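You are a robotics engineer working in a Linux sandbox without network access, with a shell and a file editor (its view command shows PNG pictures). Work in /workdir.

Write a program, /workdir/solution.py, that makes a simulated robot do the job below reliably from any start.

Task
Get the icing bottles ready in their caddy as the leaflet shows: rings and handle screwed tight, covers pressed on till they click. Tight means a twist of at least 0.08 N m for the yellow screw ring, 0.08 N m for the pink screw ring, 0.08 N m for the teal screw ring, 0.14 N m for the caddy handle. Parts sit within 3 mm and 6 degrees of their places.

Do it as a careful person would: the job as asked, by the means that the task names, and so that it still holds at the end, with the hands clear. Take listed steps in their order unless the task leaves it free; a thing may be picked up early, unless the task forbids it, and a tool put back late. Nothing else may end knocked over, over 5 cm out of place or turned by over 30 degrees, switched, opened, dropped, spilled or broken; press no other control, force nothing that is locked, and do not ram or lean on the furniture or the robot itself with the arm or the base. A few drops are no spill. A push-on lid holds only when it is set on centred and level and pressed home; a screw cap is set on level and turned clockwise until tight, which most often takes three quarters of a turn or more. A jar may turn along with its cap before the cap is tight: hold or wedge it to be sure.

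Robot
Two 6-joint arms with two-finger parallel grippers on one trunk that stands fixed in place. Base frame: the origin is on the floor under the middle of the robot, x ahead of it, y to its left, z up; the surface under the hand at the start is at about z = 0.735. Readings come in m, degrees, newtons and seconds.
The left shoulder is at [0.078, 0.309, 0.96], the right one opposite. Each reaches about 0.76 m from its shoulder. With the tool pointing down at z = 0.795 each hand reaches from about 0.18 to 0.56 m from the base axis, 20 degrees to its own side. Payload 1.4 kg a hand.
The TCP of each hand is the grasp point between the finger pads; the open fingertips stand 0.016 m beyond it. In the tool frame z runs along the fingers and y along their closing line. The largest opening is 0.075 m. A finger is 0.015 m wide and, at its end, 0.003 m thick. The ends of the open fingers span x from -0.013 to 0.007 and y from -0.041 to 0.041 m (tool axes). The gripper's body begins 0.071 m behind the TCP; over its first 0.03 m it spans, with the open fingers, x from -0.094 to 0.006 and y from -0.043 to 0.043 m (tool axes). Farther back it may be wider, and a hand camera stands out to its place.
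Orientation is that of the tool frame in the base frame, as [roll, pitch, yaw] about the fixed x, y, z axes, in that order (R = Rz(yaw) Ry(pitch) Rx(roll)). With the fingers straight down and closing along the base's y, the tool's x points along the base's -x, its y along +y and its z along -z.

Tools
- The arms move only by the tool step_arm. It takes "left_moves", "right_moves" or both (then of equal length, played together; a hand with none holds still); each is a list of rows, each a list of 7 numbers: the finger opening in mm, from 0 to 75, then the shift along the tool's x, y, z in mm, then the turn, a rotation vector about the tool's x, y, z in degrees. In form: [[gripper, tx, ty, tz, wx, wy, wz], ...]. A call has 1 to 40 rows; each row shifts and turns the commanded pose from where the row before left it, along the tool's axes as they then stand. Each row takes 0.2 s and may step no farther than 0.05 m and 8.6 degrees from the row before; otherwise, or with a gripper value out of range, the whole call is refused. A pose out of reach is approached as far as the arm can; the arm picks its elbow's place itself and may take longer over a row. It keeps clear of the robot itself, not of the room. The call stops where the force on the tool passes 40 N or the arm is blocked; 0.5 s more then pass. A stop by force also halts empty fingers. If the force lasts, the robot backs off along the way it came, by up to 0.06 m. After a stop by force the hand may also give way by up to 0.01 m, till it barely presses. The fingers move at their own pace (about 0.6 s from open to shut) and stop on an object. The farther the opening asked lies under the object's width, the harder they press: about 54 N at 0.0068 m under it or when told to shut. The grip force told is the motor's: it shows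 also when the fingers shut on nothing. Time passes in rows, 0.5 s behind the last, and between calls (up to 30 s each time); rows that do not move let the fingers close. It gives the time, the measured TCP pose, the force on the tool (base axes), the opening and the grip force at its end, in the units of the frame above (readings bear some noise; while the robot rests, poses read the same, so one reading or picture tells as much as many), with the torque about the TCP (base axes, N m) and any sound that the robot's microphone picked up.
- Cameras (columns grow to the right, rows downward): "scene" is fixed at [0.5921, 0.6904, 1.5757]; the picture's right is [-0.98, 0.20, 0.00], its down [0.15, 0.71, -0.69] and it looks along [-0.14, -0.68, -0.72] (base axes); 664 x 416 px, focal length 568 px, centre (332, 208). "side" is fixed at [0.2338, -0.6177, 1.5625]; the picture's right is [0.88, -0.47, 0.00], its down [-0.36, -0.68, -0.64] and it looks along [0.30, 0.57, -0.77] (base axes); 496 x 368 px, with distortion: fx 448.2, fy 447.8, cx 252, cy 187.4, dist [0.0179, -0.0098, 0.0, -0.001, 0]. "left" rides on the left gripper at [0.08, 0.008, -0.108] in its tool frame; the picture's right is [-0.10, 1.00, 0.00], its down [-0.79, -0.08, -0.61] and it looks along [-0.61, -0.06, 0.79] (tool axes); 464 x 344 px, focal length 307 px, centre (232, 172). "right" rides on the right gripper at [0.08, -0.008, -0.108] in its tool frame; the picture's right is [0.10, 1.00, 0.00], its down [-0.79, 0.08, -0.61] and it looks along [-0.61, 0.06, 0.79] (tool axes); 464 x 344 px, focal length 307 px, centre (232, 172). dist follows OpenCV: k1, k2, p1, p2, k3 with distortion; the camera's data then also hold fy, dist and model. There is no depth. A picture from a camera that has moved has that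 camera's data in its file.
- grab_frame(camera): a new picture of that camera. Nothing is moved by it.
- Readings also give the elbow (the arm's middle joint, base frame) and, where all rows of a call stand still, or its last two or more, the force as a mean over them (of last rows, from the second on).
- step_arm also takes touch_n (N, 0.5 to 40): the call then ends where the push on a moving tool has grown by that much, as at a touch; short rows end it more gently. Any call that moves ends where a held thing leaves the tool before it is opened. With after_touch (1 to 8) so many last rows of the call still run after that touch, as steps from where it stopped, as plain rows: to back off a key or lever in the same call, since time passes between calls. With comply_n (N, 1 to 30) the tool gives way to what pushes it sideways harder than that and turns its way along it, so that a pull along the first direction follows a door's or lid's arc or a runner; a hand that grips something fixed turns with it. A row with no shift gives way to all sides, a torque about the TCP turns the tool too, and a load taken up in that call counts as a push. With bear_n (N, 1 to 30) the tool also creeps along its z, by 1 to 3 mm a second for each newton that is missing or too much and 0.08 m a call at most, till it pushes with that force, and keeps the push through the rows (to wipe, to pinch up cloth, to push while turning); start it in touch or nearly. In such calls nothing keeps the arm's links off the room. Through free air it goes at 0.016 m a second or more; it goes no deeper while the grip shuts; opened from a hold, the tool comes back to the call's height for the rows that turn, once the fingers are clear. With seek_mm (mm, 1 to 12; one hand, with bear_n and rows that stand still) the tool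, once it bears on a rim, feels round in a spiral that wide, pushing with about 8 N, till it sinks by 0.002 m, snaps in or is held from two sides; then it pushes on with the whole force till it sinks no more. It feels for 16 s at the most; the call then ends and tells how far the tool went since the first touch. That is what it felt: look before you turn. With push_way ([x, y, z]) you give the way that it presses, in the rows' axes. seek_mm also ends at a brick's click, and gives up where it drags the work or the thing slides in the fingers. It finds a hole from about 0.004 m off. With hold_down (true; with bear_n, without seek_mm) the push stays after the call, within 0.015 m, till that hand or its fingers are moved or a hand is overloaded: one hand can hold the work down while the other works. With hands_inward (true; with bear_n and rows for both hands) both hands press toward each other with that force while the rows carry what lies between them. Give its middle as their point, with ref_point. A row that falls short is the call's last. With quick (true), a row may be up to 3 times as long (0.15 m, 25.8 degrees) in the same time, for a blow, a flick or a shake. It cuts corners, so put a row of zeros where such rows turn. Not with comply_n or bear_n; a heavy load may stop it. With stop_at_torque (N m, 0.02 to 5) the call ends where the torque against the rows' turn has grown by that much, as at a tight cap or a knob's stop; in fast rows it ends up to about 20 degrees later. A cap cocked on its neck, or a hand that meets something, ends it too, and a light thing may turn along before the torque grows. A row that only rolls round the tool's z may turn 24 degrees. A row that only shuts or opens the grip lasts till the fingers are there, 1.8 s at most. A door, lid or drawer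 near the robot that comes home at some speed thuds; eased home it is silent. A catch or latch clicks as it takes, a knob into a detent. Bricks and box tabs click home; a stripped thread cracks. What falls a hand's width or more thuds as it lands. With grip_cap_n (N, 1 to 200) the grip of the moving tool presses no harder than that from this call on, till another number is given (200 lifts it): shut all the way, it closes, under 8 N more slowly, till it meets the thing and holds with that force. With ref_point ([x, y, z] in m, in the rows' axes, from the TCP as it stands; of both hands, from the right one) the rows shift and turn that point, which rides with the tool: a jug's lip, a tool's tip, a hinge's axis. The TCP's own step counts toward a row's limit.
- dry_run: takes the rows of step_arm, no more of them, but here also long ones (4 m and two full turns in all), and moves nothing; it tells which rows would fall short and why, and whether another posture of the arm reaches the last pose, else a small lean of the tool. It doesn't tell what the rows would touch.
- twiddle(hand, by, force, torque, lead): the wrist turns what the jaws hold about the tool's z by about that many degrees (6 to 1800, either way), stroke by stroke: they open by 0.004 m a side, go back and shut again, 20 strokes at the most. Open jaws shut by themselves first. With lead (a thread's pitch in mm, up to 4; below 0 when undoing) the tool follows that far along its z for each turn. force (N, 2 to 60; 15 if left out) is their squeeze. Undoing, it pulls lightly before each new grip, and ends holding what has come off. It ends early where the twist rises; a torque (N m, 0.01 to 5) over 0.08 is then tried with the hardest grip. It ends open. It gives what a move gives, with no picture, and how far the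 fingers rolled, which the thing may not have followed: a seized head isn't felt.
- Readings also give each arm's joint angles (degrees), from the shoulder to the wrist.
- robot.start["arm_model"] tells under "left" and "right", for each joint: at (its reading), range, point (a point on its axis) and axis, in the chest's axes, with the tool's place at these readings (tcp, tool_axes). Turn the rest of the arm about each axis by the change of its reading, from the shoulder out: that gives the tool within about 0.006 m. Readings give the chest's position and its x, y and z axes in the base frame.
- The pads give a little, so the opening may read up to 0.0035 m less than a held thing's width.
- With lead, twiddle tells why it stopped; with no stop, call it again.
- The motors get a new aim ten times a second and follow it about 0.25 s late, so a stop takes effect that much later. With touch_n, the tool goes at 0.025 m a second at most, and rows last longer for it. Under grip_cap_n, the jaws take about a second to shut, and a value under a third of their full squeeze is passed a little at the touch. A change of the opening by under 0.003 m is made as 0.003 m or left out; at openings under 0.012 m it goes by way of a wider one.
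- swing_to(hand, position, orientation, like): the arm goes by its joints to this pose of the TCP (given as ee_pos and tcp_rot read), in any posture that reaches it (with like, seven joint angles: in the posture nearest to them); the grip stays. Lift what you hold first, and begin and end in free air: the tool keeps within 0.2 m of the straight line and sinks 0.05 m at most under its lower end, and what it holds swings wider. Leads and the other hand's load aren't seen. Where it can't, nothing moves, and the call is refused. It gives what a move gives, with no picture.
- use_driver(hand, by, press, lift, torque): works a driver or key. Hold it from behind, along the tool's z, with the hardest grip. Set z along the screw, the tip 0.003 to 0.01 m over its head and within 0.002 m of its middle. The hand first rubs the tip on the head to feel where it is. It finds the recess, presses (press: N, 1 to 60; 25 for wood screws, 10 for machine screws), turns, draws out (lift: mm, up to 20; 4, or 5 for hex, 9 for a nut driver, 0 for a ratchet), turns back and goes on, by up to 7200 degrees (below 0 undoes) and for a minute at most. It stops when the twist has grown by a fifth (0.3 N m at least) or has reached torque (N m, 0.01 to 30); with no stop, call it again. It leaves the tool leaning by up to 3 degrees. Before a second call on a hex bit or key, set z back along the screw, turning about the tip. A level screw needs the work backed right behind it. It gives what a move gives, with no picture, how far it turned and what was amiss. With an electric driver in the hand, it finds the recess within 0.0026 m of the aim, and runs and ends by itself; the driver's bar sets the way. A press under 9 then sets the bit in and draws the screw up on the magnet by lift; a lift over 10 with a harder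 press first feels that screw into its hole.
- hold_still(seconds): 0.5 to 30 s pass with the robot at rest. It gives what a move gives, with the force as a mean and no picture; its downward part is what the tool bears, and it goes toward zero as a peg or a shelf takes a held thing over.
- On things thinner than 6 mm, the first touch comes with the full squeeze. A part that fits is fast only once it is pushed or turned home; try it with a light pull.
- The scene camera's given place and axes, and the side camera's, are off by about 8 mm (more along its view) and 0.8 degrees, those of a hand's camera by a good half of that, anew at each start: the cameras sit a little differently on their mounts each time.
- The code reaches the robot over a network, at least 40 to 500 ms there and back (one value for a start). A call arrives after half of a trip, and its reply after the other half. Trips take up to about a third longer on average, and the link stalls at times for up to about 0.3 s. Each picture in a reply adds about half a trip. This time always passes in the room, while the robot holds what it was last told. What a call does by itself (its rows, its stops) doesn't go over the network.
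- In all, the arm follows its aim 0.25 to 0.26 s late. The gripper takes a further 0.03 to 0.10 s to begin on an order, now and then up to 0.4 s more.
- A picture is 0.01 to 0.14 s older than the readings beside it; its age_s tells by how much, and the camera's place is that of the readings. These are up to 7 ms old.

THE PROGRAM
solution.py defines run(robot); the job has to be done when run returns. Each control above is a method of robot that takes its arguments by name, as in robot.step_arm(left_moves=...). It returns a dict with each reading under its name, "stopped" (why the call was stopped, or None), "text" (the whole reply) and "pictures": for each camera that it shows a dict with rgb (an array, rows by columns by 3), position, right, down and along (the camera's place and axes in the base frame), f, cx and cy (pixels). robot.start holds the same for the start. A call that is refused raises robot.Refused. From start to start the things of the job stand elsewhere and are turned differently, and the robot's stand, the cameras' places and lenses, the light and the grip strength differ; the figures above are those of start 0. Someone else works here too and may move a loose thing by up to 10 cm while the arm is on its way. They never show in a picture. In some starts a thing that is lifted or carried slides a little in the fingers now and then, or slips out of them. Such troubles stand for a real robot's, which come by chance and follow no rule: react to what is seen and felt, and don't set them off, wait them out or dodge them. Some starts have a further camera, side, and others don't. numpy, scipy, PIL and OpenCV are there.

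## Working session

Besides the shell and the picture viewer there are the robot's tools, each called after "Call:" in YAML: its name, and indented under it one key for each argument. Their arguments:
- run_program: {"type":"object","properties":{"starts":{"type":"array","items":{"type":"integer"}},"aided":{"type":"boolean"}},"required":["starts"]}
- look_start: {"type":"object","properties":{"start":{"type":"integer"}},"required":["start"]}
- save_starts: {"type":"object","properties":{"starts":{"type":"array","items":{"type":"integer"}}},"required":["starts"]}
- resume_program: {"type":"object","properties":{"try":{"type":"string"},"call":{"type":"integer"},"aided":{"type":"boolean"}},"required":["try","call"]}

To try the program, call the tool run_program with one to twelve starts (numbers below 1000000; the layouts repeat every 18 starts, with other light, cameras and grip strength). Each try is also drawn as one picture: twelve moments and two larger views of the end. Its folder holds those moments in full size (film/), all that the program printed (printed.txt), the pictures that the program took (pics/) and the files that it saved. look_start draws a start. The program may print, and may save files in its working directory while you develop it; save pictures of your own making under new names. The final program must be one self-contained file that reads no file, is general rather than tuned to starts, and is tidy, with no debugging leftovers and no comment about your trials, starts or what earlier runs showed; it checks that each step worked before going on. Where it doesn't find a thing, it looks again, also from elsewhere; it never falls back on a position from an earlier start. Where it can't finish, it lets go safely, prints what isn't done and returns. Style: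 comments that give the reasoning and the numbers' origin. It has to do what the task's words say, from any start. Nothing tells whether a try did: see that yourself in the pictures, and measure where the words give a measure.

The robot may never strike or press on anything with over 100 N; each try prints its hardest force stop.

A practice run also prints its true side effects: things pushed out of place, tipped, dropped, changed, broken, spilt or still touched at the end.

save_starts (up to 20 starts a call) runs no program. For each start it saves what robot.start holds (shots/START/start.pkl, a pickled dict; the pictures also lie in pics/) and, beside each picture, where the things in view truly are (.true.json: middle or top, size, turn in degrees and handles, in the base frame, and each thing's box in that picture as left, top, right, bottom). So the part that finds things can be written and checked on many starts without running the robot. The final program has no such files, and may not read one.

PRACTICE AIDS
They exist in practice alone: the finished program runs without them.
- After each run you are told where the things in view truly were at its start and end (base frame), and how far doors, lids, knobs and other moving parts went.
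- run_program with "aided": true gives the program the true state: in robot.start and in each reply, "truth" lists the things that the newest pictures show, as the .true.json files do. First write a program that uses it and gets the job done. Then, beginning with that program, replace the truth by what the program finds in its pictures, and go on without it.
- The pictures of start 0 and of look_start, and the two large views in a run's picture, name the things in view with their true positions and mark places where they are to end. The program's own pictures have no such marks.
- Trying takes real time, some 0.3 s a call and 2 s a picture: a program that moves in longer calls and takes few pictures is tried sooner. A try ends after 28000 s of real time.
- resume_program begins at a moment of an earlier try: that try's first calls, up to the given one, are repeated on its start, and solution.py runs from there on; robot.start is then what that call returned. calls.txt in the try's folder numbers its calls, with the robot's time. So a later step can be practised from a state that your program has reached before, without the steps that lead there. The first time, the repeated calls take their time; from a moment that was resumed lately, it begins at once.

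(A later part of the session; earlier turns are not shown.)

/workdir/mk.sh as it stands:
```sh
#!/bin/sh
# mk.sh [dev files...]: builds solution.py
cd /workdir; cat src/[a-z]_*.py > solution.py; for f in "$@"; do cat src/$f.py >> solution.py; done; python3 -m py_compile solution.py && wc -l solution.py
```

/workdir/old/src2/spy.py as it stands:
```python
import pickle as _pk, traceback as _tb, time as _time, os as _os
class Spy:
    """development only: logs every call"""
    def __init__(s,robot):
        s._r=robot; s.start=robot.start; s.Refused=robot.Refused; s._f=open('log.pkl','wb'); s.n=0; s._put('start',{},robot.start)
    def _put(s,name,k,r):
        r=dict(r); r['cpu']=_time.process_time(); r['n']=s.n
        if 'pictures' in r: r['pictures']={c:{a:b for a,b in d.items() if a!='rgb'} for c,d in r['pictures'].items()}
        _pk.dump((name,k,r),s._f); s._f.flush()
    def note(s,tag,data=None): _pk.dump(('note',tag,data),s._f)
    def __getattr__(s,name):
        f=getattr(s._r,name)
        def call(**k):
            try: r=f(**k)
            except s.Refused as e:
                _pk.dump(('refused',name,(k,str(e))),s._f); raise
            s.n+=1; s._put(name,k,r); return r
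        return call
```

```bash
cd /workdir && cat src/i_work.py
```

```text
# ---------------------------------------------------------------- looking at the work

class Lost(Trouble):
    """A part isn't where it was believed to be."""

    def __init__(self, part):
        super().__init__(f"the {part.name} is not where it was")
        self.part = part


# An outline that is in its right place is mostly borne out by 0.25 to 0.7; on the bare table by under 0.1.
BORNE_OUT, REFUTED = 0.17, 0.09


def examine(room, pictures, parts, reaches=(12, 8, 5, 3, 2)):
    """Fit parts to pictures. Returns for each how well its outline is borne out, 0 to 1; 0.2 if it is out of sight."""
    pairs = [(pic, part) for part in parts for pic in pictures]
    support = fit(pairs, room.parts + [arm.tool for arm in room.arms], reaches)
    say_fit(room, pairs, support)
    points = np.reshape([(s.sum(), len(s)) for s in support], (len(parts), -1, 2)).sum(1)
    return dict(zip(parts, (points[:, 0] + 2) / (points[:, 1] + 10)))


def watch(room, arm, target, postures):
    """Bring the other hand's camera to where it sees a point from the side, clear of the arm in the given postures."""
    other = room.other(arm)
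    other.opening = FULL_OPENING
    q, eyes = room.views(other, target, 120, np.arange(0.18, 0.56, 0.03))
    moves = 0.4 * np.abs(q - other.q).max(1) + 0.7
    seen = apply(inv(other.T @ other.camera.local), target)
    if other.width > 0.07 and (np.abs(seen[:2] * 307 - np.array([0, -45]) * seen[Z]) < np.array([45, 45]) * seen[Z]).all():
        q, eyes, moves = np.vstack([q, other.q]), np.vstack([eyes, apply(other.T, other.camera.local[:3, 3])]), np.r_[moves, 0]
    distance, way = norm(eyes - target), unit(eyes - target)
    line = np.concatenate([target + way[:, None] * np.arange(0.035, 0.2, 0.012)[:, None], np.zeros((len(q), 14, 1))], 2)
    hand = np.vstack([arm_balls(arm.chain, arm.q), carried(arm.T, finger_balls(arm.width))])
    free = np.minimum(gap_to_posts(line, room.posts()), gap_between(line, hand))
    own = unit(apply(arm.T, arm.camera.local[:3, 3]) - target)
    cost = distance / 0.1 + 3 * (way @ own) ** 2 + 6 * (way[:, Z] - 0.4) ** 2 + 4 * ramp(-free, -0.02, 0.005) + moves
    busy = bulk_of(arm, postures).reshape(-1, 4)
    for k in np.argsort(cost)[:1500]:
        balls = bulk_of(other, q[k])
        if (norm(balls[:, None, :3] - busy[:, :3]) - balls[:, 3:] - busy[:, 3]).min() > ARM_GAP:
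            legs = room.route(other, q[k]) if moves[k] else []
            if all(room.apart(other, leg) for leg in legs):
                say('  watch d %.2f angle %.0f elev %.0f free %.0f cost %.1f' % (distance[k], np.arccos(way[k] @ own) / DEG, np.arcsin(way[k, Z]) / DEG, free[k] / MM, cost[k]), len(legs))
                return room.follow(other, legs)
    raise Trouble("the other hand found no place to watch from")


def look_at_seat(room, seat, reaches=(12, 8, 5, 3, 2)):
    """Fit a part that is at or over its seat, and what bears the seat, to both hands' pictures."""
    caddy = room.parts[0]
    caddy.parent.expect((1, 1, 0.2), (0, 0, 0.6))
    return examine(room, [arm.snap() for arm in room.arms], [seat.part, caddy] + seat.stack, reaches)


def borne_by(part, base):
    """Whether a part is the base or sits on it, directly or by way of others."""
    return part is base or isinstance(part, Frame) and borne_by(part.parent, base)


def find_again(room, part):
    """Look for a part near where it last was, then all over the table, in any way that it may rest."""
    last = part.middle
    riders = [other for other in room.parts if borne_by(other, part)]
    others = [other for other in room.parts if other not in riders and all(other is not arm.load for arm in room.arms)]
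    # Until it is found it may stand anywhere within the 10 cm by which things get moved.
    room.doubts = [(*last[:2], *last[:2], 0.1 + part.width / 2, top_of(riders))]
    pictures = []
    for low, high, count in ((last - 0.13, last + 0.13, 4), (last - 0.16, last + 0.16, 4), ((0.2, -0.5), (0.79, 0.51), 14)):
        pictures += look_over(room, cells_in(low, high, 0.03), count, [pic.eye for pic in pictures])
        with held_fast(pic.frame.parent for pic in pictures):
            found = candidates(pictures, part.kind, part.colour, others, range(len(RESTS[part.kind])))
        say('  find', part.name, [('%.2f' % s, p.rest, p.middle / MM) for s, p in found[:3]], tstr(room.arms[0].robot, part))
        # What the map has as a fixture isn't it, and a find far off has to be a clear one.
        found = [(score - 0.15 * ramp(norm(find.middle - last), 0.15, 0.3), find) for score, find in found
                 if part.kind == "brush" or gap_to_posts(np.r_[find.middle[:2], TABLE_Z, 0][None], room.fixtures) > 0]
        score, find = max(found, key=lambda entry: entry[0], default=(0, None))
        if score > ENOUGH[part.kind]:
            room.doubts, part.fresh = [], True
            return part.lay(find.parent.local, find.rest)
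    raise Trouble(f"the {part.name} was not found again")


# ---------------------------------------------------------------- taking and leaving parts

# A cover is pressed home by friction, and the handle is carried by its end, so these get the hardest grip (N).
SQUEEZE = {"bottle": 30, "nozzle": 30, "ring": 25, "cover": 50, "handle": 50, "brush": 30}


def above(arm, T, distance):
    return raised(arm.chain, arm.chain.ik(T), T[Z, 3] + distance)


def rise(arm, distance):
    path = raised(arm.chain, arm.q, arm.T[Z, 3] + distance)
    return len(path) > 1 and arm.drive(paced(arm.chain, path, 0.5))


def top_of(parts):
    return max(post[5] for part in parts for post in part.posts)


def reach_for(room, arm, part, tool, width, stack=()):
    """Bring the open fingers round a part from above, correcting the aim by pictures. Returns the aim in the part's frame."""
    hold = inv(part.T) @ tool
    arm.opening = width + 2 * FINGER_GAP
    path = above(arm, tool, top_of([part, *stack]) - tool[Z, 3] + 0.03)
    room.make_way(arm, path)
    room.travel(arm, path[-1])
    part.shade()
    for first in (True, False):
        if part.rest is not None:
            part.parent.expect((2, 2, 0.3), part.parent.sigma[3:] / DEG)
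        support = examine(room, [arm.snap()], [part, *stack], (12, 8, 5, 3, 2) if first else (6, 4, 2))[part]
        # What was found only just now, or sits in the caddy, gets the benefit of the doubt.
        if support < (BORNE_OUT if first and part.rest is not None and not part.fresh else REFUTED):
            raise Lost(part)
        if first:
            arm.go(shift(0, 0, 8 * MM) @ part.T @ hold, 0.4, learn=True)
    part.fresh = False
    arm.line_up(part.T @ hold, PADS, 1.2 * MM)
    arm.drop(shift(0, 0, -MM) @ part.T @ hold, PADS)
    say('  at', (part.T @ hold - arm.T)[:3, 3] / MM, arm.force)
    return hold


def grip(arm, width, squeeze):
    """Shut the fingers, and tell whether they met something of this width. The pads give by up to 3.5 mm."""
    arm.set_fingers(0, grip_cap_n=squeeze)
    if squeeze > 24 or abs(arm.width - width + MM) > 2 * MM: say('  grip width %.1f of %.1f force %.1f' % (arm.width / MM, width / MM, arm.reply[arm.hand + '_grip_force']))
    return abs(arm.width - width + MM) < 3.5 * MM


def pick_up(room, seat, plan):
    arm, part = plan.arm, seat.part
    say('pick', part.name, arm.hand, 'lean %.0f cost %.1f rest %s' % (np.arccos(-plan.tool[Z, Z]) / DEG, plan.cost, plan.rest))
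    hold = reach_for(room, arm, part, plan.tool, plan.width, seat.stack if part.rest is None else [])
    if not grip(arm, plan.width, SQUEEZE[part.kind]):
        raise Lost(part)
    # The pads centre the part and square it up; it keeps only its offset in their plane.
    pads = shift(*PADS)
    offset = step_of(inv(arm.T @ pads) @ part.T @ hold @ pads) * (1, 0, 1, 0, 1, 0)
    part.attach(Frame(pads @ nudge(offset), arm.tool), inv(hold @ pads))
    arm.load, arm.load_width = part, arm.width
    rise(arm, 0.05)
    look_in_hand(room, arm)


def loosen(arm):
    """Let the next fit slide and swivel the held part between the pads, if it is still there."""
    if arm.width < arm.load_width - 5 * MM:
        raise Lost(arm.load)
    arm.load.parent.expect((2.5, 0.3, 2.5), (0.7, 4, 0.7))


def look_in_hand(room, arm):
    """Find how the held part sits between the pads. It may have slid, so a poor fit is tried again from farther off."""
    part, picture = arm.load, arm.snap()
    loosen(arm)
    best = examine(room, [picture], [part])[part], part.parent.local
    if best[0] < 0.25:
        start = part.parent.local
        for step in np.vstack([np.eye(6), -np.eye(6)])[[0, 2, 4, 6, 8, 10]] * np.repeat([5 * MM, 12 * DEG], 3):
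            part.parent.local = start @ nudge(step)
            loosen(arm)
            best = max(best, (examine(room, [picture], [part])[part] - 0.05, part.parent.local), key=lambda entry: entry[0])
        part.parent.local = best[1]
    say('  in hand', step_of(inv(shift(*PADS)) @ part.parent.local) / U6, 'width %.1f' % (arm.width / MM), '%.2f' % best[0])


def open_fingers(arm):
    arm.set_fingers(min(FULL_OPENING, arm.width + 2 * FINGER_GAP))


def withdraw(arm, parts):
    rise(arm, top_of(parts) - arm.T[Z, 3] + 0.035)


def put_down(room, arm, plan):
    part = arm.load
    room.travel(arm, above(arm, plan.tool, 0.018)[-1])
    look_in_hand(room, arm)
    goal = plan.then @ inv(arm.in_hand)
    arm.go([shift(0, 0, 6 * MM) @ goal, shift(0, 0, -3 * MM) @ goal], 0.15)
    say('  put down', step_of(part.T @ inv(plan.then))[3:] / DEG, (part.T - plan.then)[:3, 3] / MM, arm.force)
    lies = RESTS[part.kind][plan.rest][0][X, Z] > 0.5
    part.lay(shift(*part.T[:2, 3], TABLE_Z) @ turn(Z, bearing(part.T[:3, Z if lies else X])), plan.rest)
    arm.load = None
    open_fingers(arm)
    withdraw(arm, [part])
    if examine(room, [arm.snap()], [part])[part] < REFUTED:
        raise Lost(part)


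def fetch(room, seat):
    """Take a part, by way of the table if need be, until it is held in a way that suits its seat."""
    for _ in range(10):
        plan = Plan(room, seat.part, seat)
        if not plan.arm.load:
            pick_up(room, seat, plan)
        elif plan.rest is None:
            return plan
        else:
            put_down(room, plan.arm, plan)
    raise Trouble(f"the {seat.part.name} could not be turned into a fitting grip")


# ---------------------------------------------------------------- setting a part into its seat

# The fits leave under 1 mm of play and have no chamfer, and the arm lands up to 3 mm off. So these parts go in tilted (deg),
# with the low edge of the foot (mm from the axis) set back (mm) from the wall that it will be slid against.
LEAD_IN = {"bottle": (9, 26.5, 4.5), "brush": (12, 5.5, 2.5), "nozzle": (10, 8.3, -2.2)}
# Where to aim (mm, ahead and to the left of the hand) on each try, in case the pictures are off in the same way each time.
AIMS = [(0, 0), (0, 0), (-1.5, 0), (1.5, 0), (0, 1.5), (0, -1.5)]


def lead_in(room, arm, seat, heading):
    """The tilted pose relative to the upright one, and the slide toward the wall, in the direction that suits the arm."""
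    if seat.part.kind not in LEAD_IN:
        return np.eye(4), np.eye(4)
    tilt, edge, back = LEAD_IN[seat.part.kind]
    # A bottle leads with a corner. Round parts tilt about the closing line, round which they are also least surely known.
    ways = turn(Z, np.arange(45, 360, 90) * DEG if seat.part.kind == "bottle" else heading + np.array([math.pi, 0]))
    leads = ways @ shift((edge - back) * MM) @ turn(Y, tilt * DEG) @ shift(-edge * MM) @ inv(ways)
    tools = seat.T @ shift(0, 0, seat.rim) @ leads @ inv(arm.in_hand)
    costs = pose_costs(arm, tools, np.full(len(ways), arm.width), room.posts([seat.part] + seat.stack), 0.015)
    slides = ways @ shift(back * MM) @ inv(ways)
    # On meeting something a leaning hand gives way forward, which helps a slide that goes forward too.
    best = (costs - 300 * (inv(turn(Z, heading)) @ slides)[:, X, 3] * (seat.part.kind != "bottle")).argmin()
    say('  lead', best, costs)
    return leads[best], slides[best]


def hover(room, arm, seat, entry):
    """Set the held part just above the entry pose, as seen from two sides."""
    part, caddy = arm.load, room.parts[0]
    for last in (False, False, False, True):
        loosen(arm)
        support = look_at_seat(room, seat)
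        if support[caddy] < REFUTED:
            raise Lost(caddy)
        if support[part] < BORNE_OUT:
            look_in_hand(room, arm)
        off = step_of(inv(entry.T) @ part.T)
        say('  over', off / U6, 'grip', part.parent.offset() / U6)
        if last or norm(off[:2]) < 3 * MM and 3 * MM < off[Z] < 12 * MM and norm(off[3:]) < 1.5 * DEG:
            return
        arm.go(shift(0, 0, 7 * MM) @ entry.T @ inv(arm.in_hand), 0.3, learn=True)


def enter(room, arm, seat, aim, lead, slide):
    """Lower the part from where it hovers. Returns whether it got past the rim and down."""
    part, from_part = arm.load, inv(arm.in_hand)

    def tool(level, pose=np.eye(4)):
        return seat.T @ aim @ shift(0, 0, level) @ pose @ from_part

    if seat.depth > seat.rim:
        # The nozzle's cone leads the way.
        arm.go(tool(seat.rim + 6 * MM), 0.15, learn=True)
    elif part.kind != "bottle":
        foot = arm.in_hand[:3, 3]
        ok = arm.line_up(tool(seat.rim - MM, lead), foot, 0.5 * MM)
        arm.drop(tool(seat.rim - 3 * MM, lead), foot)
        say('  dropped', ok, step_of(inv(seat.T @ shift(0, 0, seat.rim) @ lead) @ part.T) / U6, arm.force, tstr(arm.robot, part, True))
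    if part.kind in LEAD_IN:
        if part.kind == "bottle":
            arm.go([tool(seat.rim + 2 * MM, lead), tool(seat.rim - 4 * MM, lead)], 0.1)
        arm.go([tool(seat.rim - 5 * MM, slide @ slide @ lead), tool(max(seat.rim - 11 * MM, -MM), slide)], 0.15)
        say('  slid', step_of(inv(seat.T) @ part.T) / U6, arm.force, tstr(arm.robot, part, True))
        if (part.T - seat.T)[Z, 3] > seat.rim - 1.5 * MM:
            return False
    arm.go(tool(-2 * MM), 0.1)
    arm.press(3)
    say('  entered', step_of(inv(seat.T) @ part.T) / U6, arm.force, tstr(arm.robot, part, True))
    loosen(arm)
    look_at_seat(room, seat, (6, 4, 2))
    off = step_of(inv(seat.T) @ part.T)
    say('  seen', off / U6)
    return off[Z] < {"ring": 6 * MM, "cover": 6 * MM}.get(part.kind, seat.rim * 0.55) and norm(off[:2]) < 4 * MM


def insert(room, seat, plan):
    """Carry the held part to its seat and set it in. The fingers stay shut."""
    arm, part = plan.arm, seat.part
    seat.local = seat.local @ turn(Z, bearing((inv(seat.T) @ plan.then)[:3, X]))
    heading = bearing((inv(seat.T) @ plan.tool)[:3, Y]) - math.pi / 2
    lead, slide = lead_in(room, arm, seat, heading)
    entry = Frame(shift(0, 0, seat.depth) @ lead, seat)
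    path = np.vstack([above(arm, plan.tool, seat.depth + 0.06)[::2], above(arm, entry.T @ inv(arm.in_hand), 0.018)])
    room.make_way(arm, path)
    room.travel(arm, path[-1])
    watch(room, arm, apply(seat.T, UP * (seat.depth + 0.012)), path)
    for ahead, left in np.multiply(AIMS, MM):
        hover(room, arm, seat, entry)
        if enter(room, arm, seat, turn(Z, heading) @ shift(ahead, left) @ turn(Z, -heading), lead, slide):
            part.attach(seat, np.eye(4), 0.6, (0.7, 0.7, 1.5 * (part.kind == "bottle")))
            arm.load, seat.turned, seat.fast = None, 0.0, not seat.thread and part.kind != "cover"
            return
        say('  NO ENTRY')
        rise(arm, (entry.T - part.T)[Z, 3] + 0.008)
    raise Trouble(f"the {part.name} did not go in")


# ---------------------------------------------------------------- screwing and pressing

# With this squeeze (N) the pads slip at about 0.3 N m: over twice what is asked, and under the 0.4 N m that turns the caddy.
TWIST_SQUEEZE = {"ring": 15, "handle": 22}
# A running thread reads as under 0.1 N m, one at its end as 0.2 to 0.35.
TIGHT = 0.16
# A cover clicks at 20 to 25 N.
PRESSES = (22, 26, 30, 34)


def about(part, angles):
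    """Clockwise turns about the upright through a part's middle."""
    axis = shift(*part.middle)
    return axis @ turn(Z, -np.asarray(angles)) @ inv(axis)


def regrip(room, seat):
    """Put open fingers round a part in its seat, where the hand can turn it farthest with ease. Returns arm, hold and angle."""
    part = seat.part
    along, width, pad = GRIPS[part.kind][0]
    headings, options = np.arange(180, -180, -5) * DEG, []
    posts, grip_point = room.posts([part] + seat.stack), apply(part.T, UP * along * MM)
    for arm in room.arms:
        for lean in np.arange(0, 61, 5) * DEG:
            tools = shift(*grip_point) @ leaning(headings, lean) @ shift(*np.multiply(pad, -MM))
            cost = pose_costs(arm, tools, np.full(len(tools), width * MM), posts, 0.02)
            for steps in (6, 10, 14, 18, 24, 30) if seat.thread else (1,):
                worst = np.lib.stride_tricks.sliding_window_view(cost, steps + 1).max(1)
                options.append((worst.min() + 30 / steps, arm, tools[worst.argmin()], steps * 5 * DEG))
    cost, arm, tool, angle = min(options, key=lambda option: option[0])
    say('  regrip', arm.hand, 'lean %.0f angle %.0f cost %.1f' % (np.arccos(-tool[Z, Z]) / DEG, angle / DEG, cost))
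    if np.isinf(cost):
        raise Trouble(f"no way was found to grip the {part.name} in its place")
    room.make_way(arm, arm.chain.ik(about(part, np.linspace(0, angle, 8)) @ tool))
    return arm, reach_for(room, arm, part, tool, width * MM, seat.stack), angle


def stroke(arm, seat, angle):
    """Turn the gripped part by an angle, or until it is tight. Near the thread's end it goes in short bits.

    Pads that slip on for over 60 degrees creep off the part, so two bits in a row against the stop are all it gets.
    """
    part, start, done, hard = seat.part, arm.T, 0.0, False
    while done < angle - DEG and not seat.fast:
        bit = min(angle - done, 20 * DEG if hard else max(20 * DEG, seat.thread - 40 * DEG - seat.turned))
        turns = about(part, np.linspace(done, done + bit, 2 + int(bit / (5 * DEG)))[1:])
        goals = shift(0, 0, (arm.T - start)[Z, 3]) @ turns @ start
        if not arm.go(goals, 0.8, bear=2):
            raise Trouble(f"turning the {part.name} was stopped: {arm.reply['stopped']}")
        done, seat.turned = done + bit, seat.turned + bit
        part.local = part.prior = shift(*part.local[:2, 3], -seat.travel * min(1, seat.turned / seat.thread))
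        # The twist shows in the wrist's torque, and in how far the soft wrist trails: 0.15 N m a degree.
        trail = step_of(arm.T @ inv(goals[-1]))[5]
        twist = (arm.reply[arm.hand + "_wrist_torque"][Z] + 0.15 * trail / DEG) / 2
        say('   turn %.0f trail %.1f M %.2f twist %.2f' % (seat.turned / DEG, trail / DEG, arm.reply[arm.hand + "_wrist_torque"][Z], twist), (goals[-1] - arm.T)[:3, 3] / MM, tstr(arm.robot, part, True), tstr(arm.robot, seat.parent, True)[-17:], arm.reply.get('heard') or '')
        seat.fast, hard = hard and twist > TIGHT, twist > TIGHT
    arm.drive([arm.q])
    return done


def screw(room, seat):
    part = seat.part
    arm, hold, angle = regrip(room, seat)
    give_up = max(seat.turned, seat.thread) + 400 * DEG
    while not seat.fast:
        if seat.turned > give_up or not grip(arm, GRIPS[part.kind][0][1] * MM, TWIST_SQUEEZE[part.kind]):
            raise Trouble(f"the {part.name} did not come tight")
        done = stroke(arm, seat, angle)
        open_fingers(arm)
        if not seat.fast:
            arm.go(about(part, np.linspace(done, 0, 16)[1:]) @ part.T @ hold, 1.0, learn=True)
    return arm


def press_home(arm, seat):
    """Press the gripped cover down, harder each time, until it clicks."""
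    start = arm.T
    for force in PRESSES:
        arm.press(force)
        say('   press', force, (arm.T - start)[:3, 3] / MM, step_of(arm.T @ inv(start))[3:] / DEG, tstr(arm.robot, seat.part, True), arm.reply.get('heard'), arm.reply['stopped'])
        seat.fast = any(word in str(arm.reply.get("heard")) for word in ("snap", "click"))
        if seat.fast or arm.stopped:
            break
        arm.go(shift(0, 0, (arm.T - start)[Z, 3]) @ start, 0.1)
```

```bash
cd /workdir && cat src/j_job.py src/spy.py src/go.py
```

```text
# ---------------------------------------------------------------- the job

def inspect(room, arm, seat):
    """Check from two sides that a part sits in its seat. One that only perches there is noted as loose, to be taken again."""
    part = seat.part
    watch(room, arm, part.middle, arm.q[None])
    meant, play = part.local, part.sigma
    part.expect(3, (4, 4, 4 * (part.kind == "bottle")))
    support = look_at_seat(room, seat)[part]
    off = step_of(inv(meant) @ part.local)
    say('  final', off / U6, '%.2f' % support, tstr(arm.robot, part, True))
    amiss = support < REFUTED or off[Z] > 4 * MM or norm(off[:2]) > 4 * MM or norm(off[3:]) > 9 * DEG
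    if amiss and not seat.thread and part.kind != "cover":
        part.attach(Frame(part.T), np.eye(4), 1, (2, 2, 0))
        raise Lost(part) if support < REFUTED else Trouble(f"the {part.name} sits askew")
    part.local = part.prior = meant
    part.sigma = play
    if amiss and seat.thread:
        seat.fast = False
        raise Trouble(f"the {part.name} stopped short of its thread's end")


def mount(room, seat):
    """Put one part into its seat and make it fast, going on from however far that has got."""
    part, arm = seat.part, None
    if not seat.filled:
        plan = fetch(room, seat)
        arm = plan.arm
        insert(room, seat, plan)
        if seat.thread:
            room.make_way(arm, arm.joints_for(about(part, np.linspace(0, FIRST_STROKE, 4)) @ arm.T))
            stroke(arm, seat, FIRST_STROKE)
        elif not seat.fast:
            press_home(arm, seat)
        open_fingers(arm)
        withdraw(arm, [part] + seat.stack)
    if not seat.fast:
        if seat.thread:
            arm = screw(room, seat)
        else:
            arm = regrip(room, seat)[0]
            if grip(arm, GRIPS[part.kind][0][1] * MM, SQUEEZE[part.kind]):
                press_home(arm, seat)
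            open_fingers(arm)
        withdraw(arm, [part] + seat.stack)
    if not seat.fast:
        raise Trouble(f"the {part.name} did not click")
    inspect(room, arm or min(room.arms, key=lambda arm: norm(arm.T[:3, 3] - part.middle)), seat)


def recover(room, trouble):
    """After a trouble: see what the hands really hold, and find what has gone missing."""
    lost = [trouble.part] if isinstance(trouble, Lost) else []
    for arm in room.arms:
        if arm.load:
            arm.set_fingers(0)
            if arm.width < arm.load_width - 5 * MM:
                part, arm.load = arm.load, None
                lost = [part.lay(shift(*part.middle[:2], TABLE_Z), 0)] + [other for other in lost if other is not part]
        if not arm.load and arm.opening == 0 and arm.width > 3 * MM:
            open_fingers(arm)
    for part in lost:
        if part.rest is not None or not isinstance(part.parent, Seat):
            find_again(room, part)


def persist(room, seat):
    """Mount a part, trying anew after each trouble."""
    trouble = None
    for _ in range(8):
        try:
            if trouble:
                recover(room, trouble)
            return mount(room, seat)
        except Trouble as new_trouble:
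            trouble = new_trouble
            say('TROUBLE', trouble, [a.reply['stopped'] for a in room.arms], tstr(room.arms[0].robot, seat.part, True))
    raise trouble


def stand_down(room):
    """Set down what is still held, and take both hands clear of the work."""
    for arm in room.arms:
        try:
            room.travel(arm, room.home(arm))
        except Trouble as trouble:
            print(trouble)


def run(robot):
    room, seats = Room(robot), None
    try:
        missing = survey(room)
        if missing:
            raise Trouble("not found: " + ", ".join(missing))
        seats = seats_in_order(room.parts)
        while seats:
            say_step(room, seats)
            persist(room, seats[0])
            seats.pop(0)
        print("Done: every part is in its place, screwed tight or clicked on.")
    except Trouble as trouble:
        print(f"Not done: {', '.join(seat.part.name for seat in seats) if seats else 'anything'}; {trouble}.")
    stand_down(room)
import pickle as _pk, traceback as _tb, time as _time, os as _os, sys as _sys, types as _ty
class Spy:
    """development only: logs every call"""
    def __init__(s,robot):
        s._r=robot; s.start=robot.start; s.Refused=robot.Refused; s._f=open('log.pkl','wb'); s.n=0; s.seen={}; s.last=robot.start; s.truth=robot.start.get('truth'); s._put('start',{},robot.start)
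    def _put(s,name,k,r):
        r=dict(r); r['cpu']=_time.process_time(); r['n']=s.n
        if 'time_s' in r: s.last=r
        if r.get('truth') and name=='grab_frame': s.truth=r['truth']
        for t in r.get('truth') or []:
            if s.n<140: s.seen[t['name'],tuple(t['centre'])]=t
        if 'pictures' in r: r['pictures']={c:{a:b for a,b in d.items() if a!='rgb'} for c,d in r['pictures'].items()}
        _pk.dump((name,k,r),s._f); s._f.flush()
    def note(s,tag,data=None): _pk.dump(('note',tag,data),s._f)
    def __getattr__(s,name):
        f=getattr(s._r,name)
        def call(**k):
            try: r=f(**k)
            except s.Refused as e:
                _pk.dump(('refused',name,(k,str(e))),s._f); raise
            s.n+=1; s._put(name,k,r); return r
        return call
class _P(_pk.Pickler):
    def persistent_id(s,o):
        if isinstance(o,type) and globals().get(o.__name__) is o: return o.__name__
        if type(o).__name__ in('Spy','Fake','Replay'): return 'robot'
    def reducer_override(s,o):
        if type(o).__name__=='Picture': return (_blank,(type(o),),dict(o.__dict__,maps={}))
        if globals().get(type(o).__name__) is type(o): return (_blank,(type(o),),o.__dict__)
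        return NotImplemented
import copyreg as _cr
def _blank(c): return object.__new__(c)
class _P(_P):
    def persistent_id(s,o): return '_blank' if o is _blank else super().persistent_id(o)
def dump(o,f): _P(open(f,'wb')).dump(o)
def undump(f,robot=None):
    class U(_pk.Unpickler):
        def persistent_load(s,p): return robot if p=='robot' else globals()[p]
    return U(open(f,'rb')).load()
_log=[None]
def say(*a):
    if _log[0] is None: _log[0]=open('say.txt','w')
    print(*a,file=_log[0],flush=True)
U6=np.repeat([MM,DEG],3); np.set_printoptions(precision=1,suppress=True,linewidth=200,floatmode='fixed')
_NAMES={'bottle caddy':'caddy','piping nozzle':'nozzle','nozzle cover':'cover','caddy handle':'handle','nozzle brush':'brush'}
def tname(t): return _NAMES.get(t['name'],t['name'].replace(' icing','').replace(' screw',''))
def true_of(robot,part,fresh=False):
    T=[t for t in (robot.last.get('truth') if fresh else robot.truth) or [] if tname(t)==part.name]
    return min(T,key=lambda t:norm(part.middle-t['centre'])) if T else None
def tstr(robot,part,fresh=False):
    t=true_of(robot,part,fresh)
    return '-' if t is None else '%s y%d t%d foot %.0f'%((part.middle-t['centre'])/MM,t['yaw'],t['tilt'],(t['foot_top_z'][0]-TABLE_Z)/MM)
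_nfit=[0]
def say_fit(room,pairs,support):
    robot=room.arms[0].robot; pics=list(dict.fromkeys(p for p,_ in pairs)); parts=list(dict.fromkeys(b for _,b in pairs))
    say('   fit@%d'%robot.n,' '.join('%s %s'%(b.kind[:3],'/'.join('%.2f(%d)'%(s.mean() if len(s) else 0,len(s)) for (p,c),s in zip(pairs,support) if c is b)) for b in parts),'fix',*[p.frame.parent.local[:3,3]/MM for p in pics],'| err',tstr(robot,parts[0]))
    _os.makedirs('fits',exist_ok=True)
    for k,pic in enumerate(pics):
        im=cv2.resize(pic.rgb,None,fx=2,fy=2,interpolation=cv2.INTER_CUBIC)
        for b in parts:
            P=outline(pic,b,room.parts+[a.tool for a in room.arms],3)[0]
            for p in pic.project(apply(b.T,P))[0]: cv2.circle(im,(int((p[0]*2+.5)*16),int((p[1]*2+.5)*16)),12,(255,0,0),-1,cv2.LINE_AA,4)
        cv2.imwrite('fits/%04d_%d.jpg'%(robot.n,k),im[::-1,::-1,::-1])
def say_step(room,seats):
    robot=room.arms[0].robot; i=14-len(seats); room.seats=seats
    if i==0: say('survey errors',*[tstr_all(robot,p) for p in room.parts])
    dump(room,'ck%02d_%d.pkl'%(i,robot.n)); say('== step',i,seats[0].part.name,'t %.0f'%robot.last['time_s'],'call',robot.n)
def tstr_all(robot,part):
    T=[t for t in robot.seen.values() if tname(t)==part.name]
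    return '%.0f'%(min(norm((part.middle-t['centre'])[:2]) for t in T)/MM) if T else '-'
_run=run
def run(robot):
    try: _run(Spy(robot))
    except Exception as e: say(_tb.format_exc()); print(repr(e))
```

```bash
cd /workdir && ./mk.sh spy go
```

```text
2112 solution.py
```

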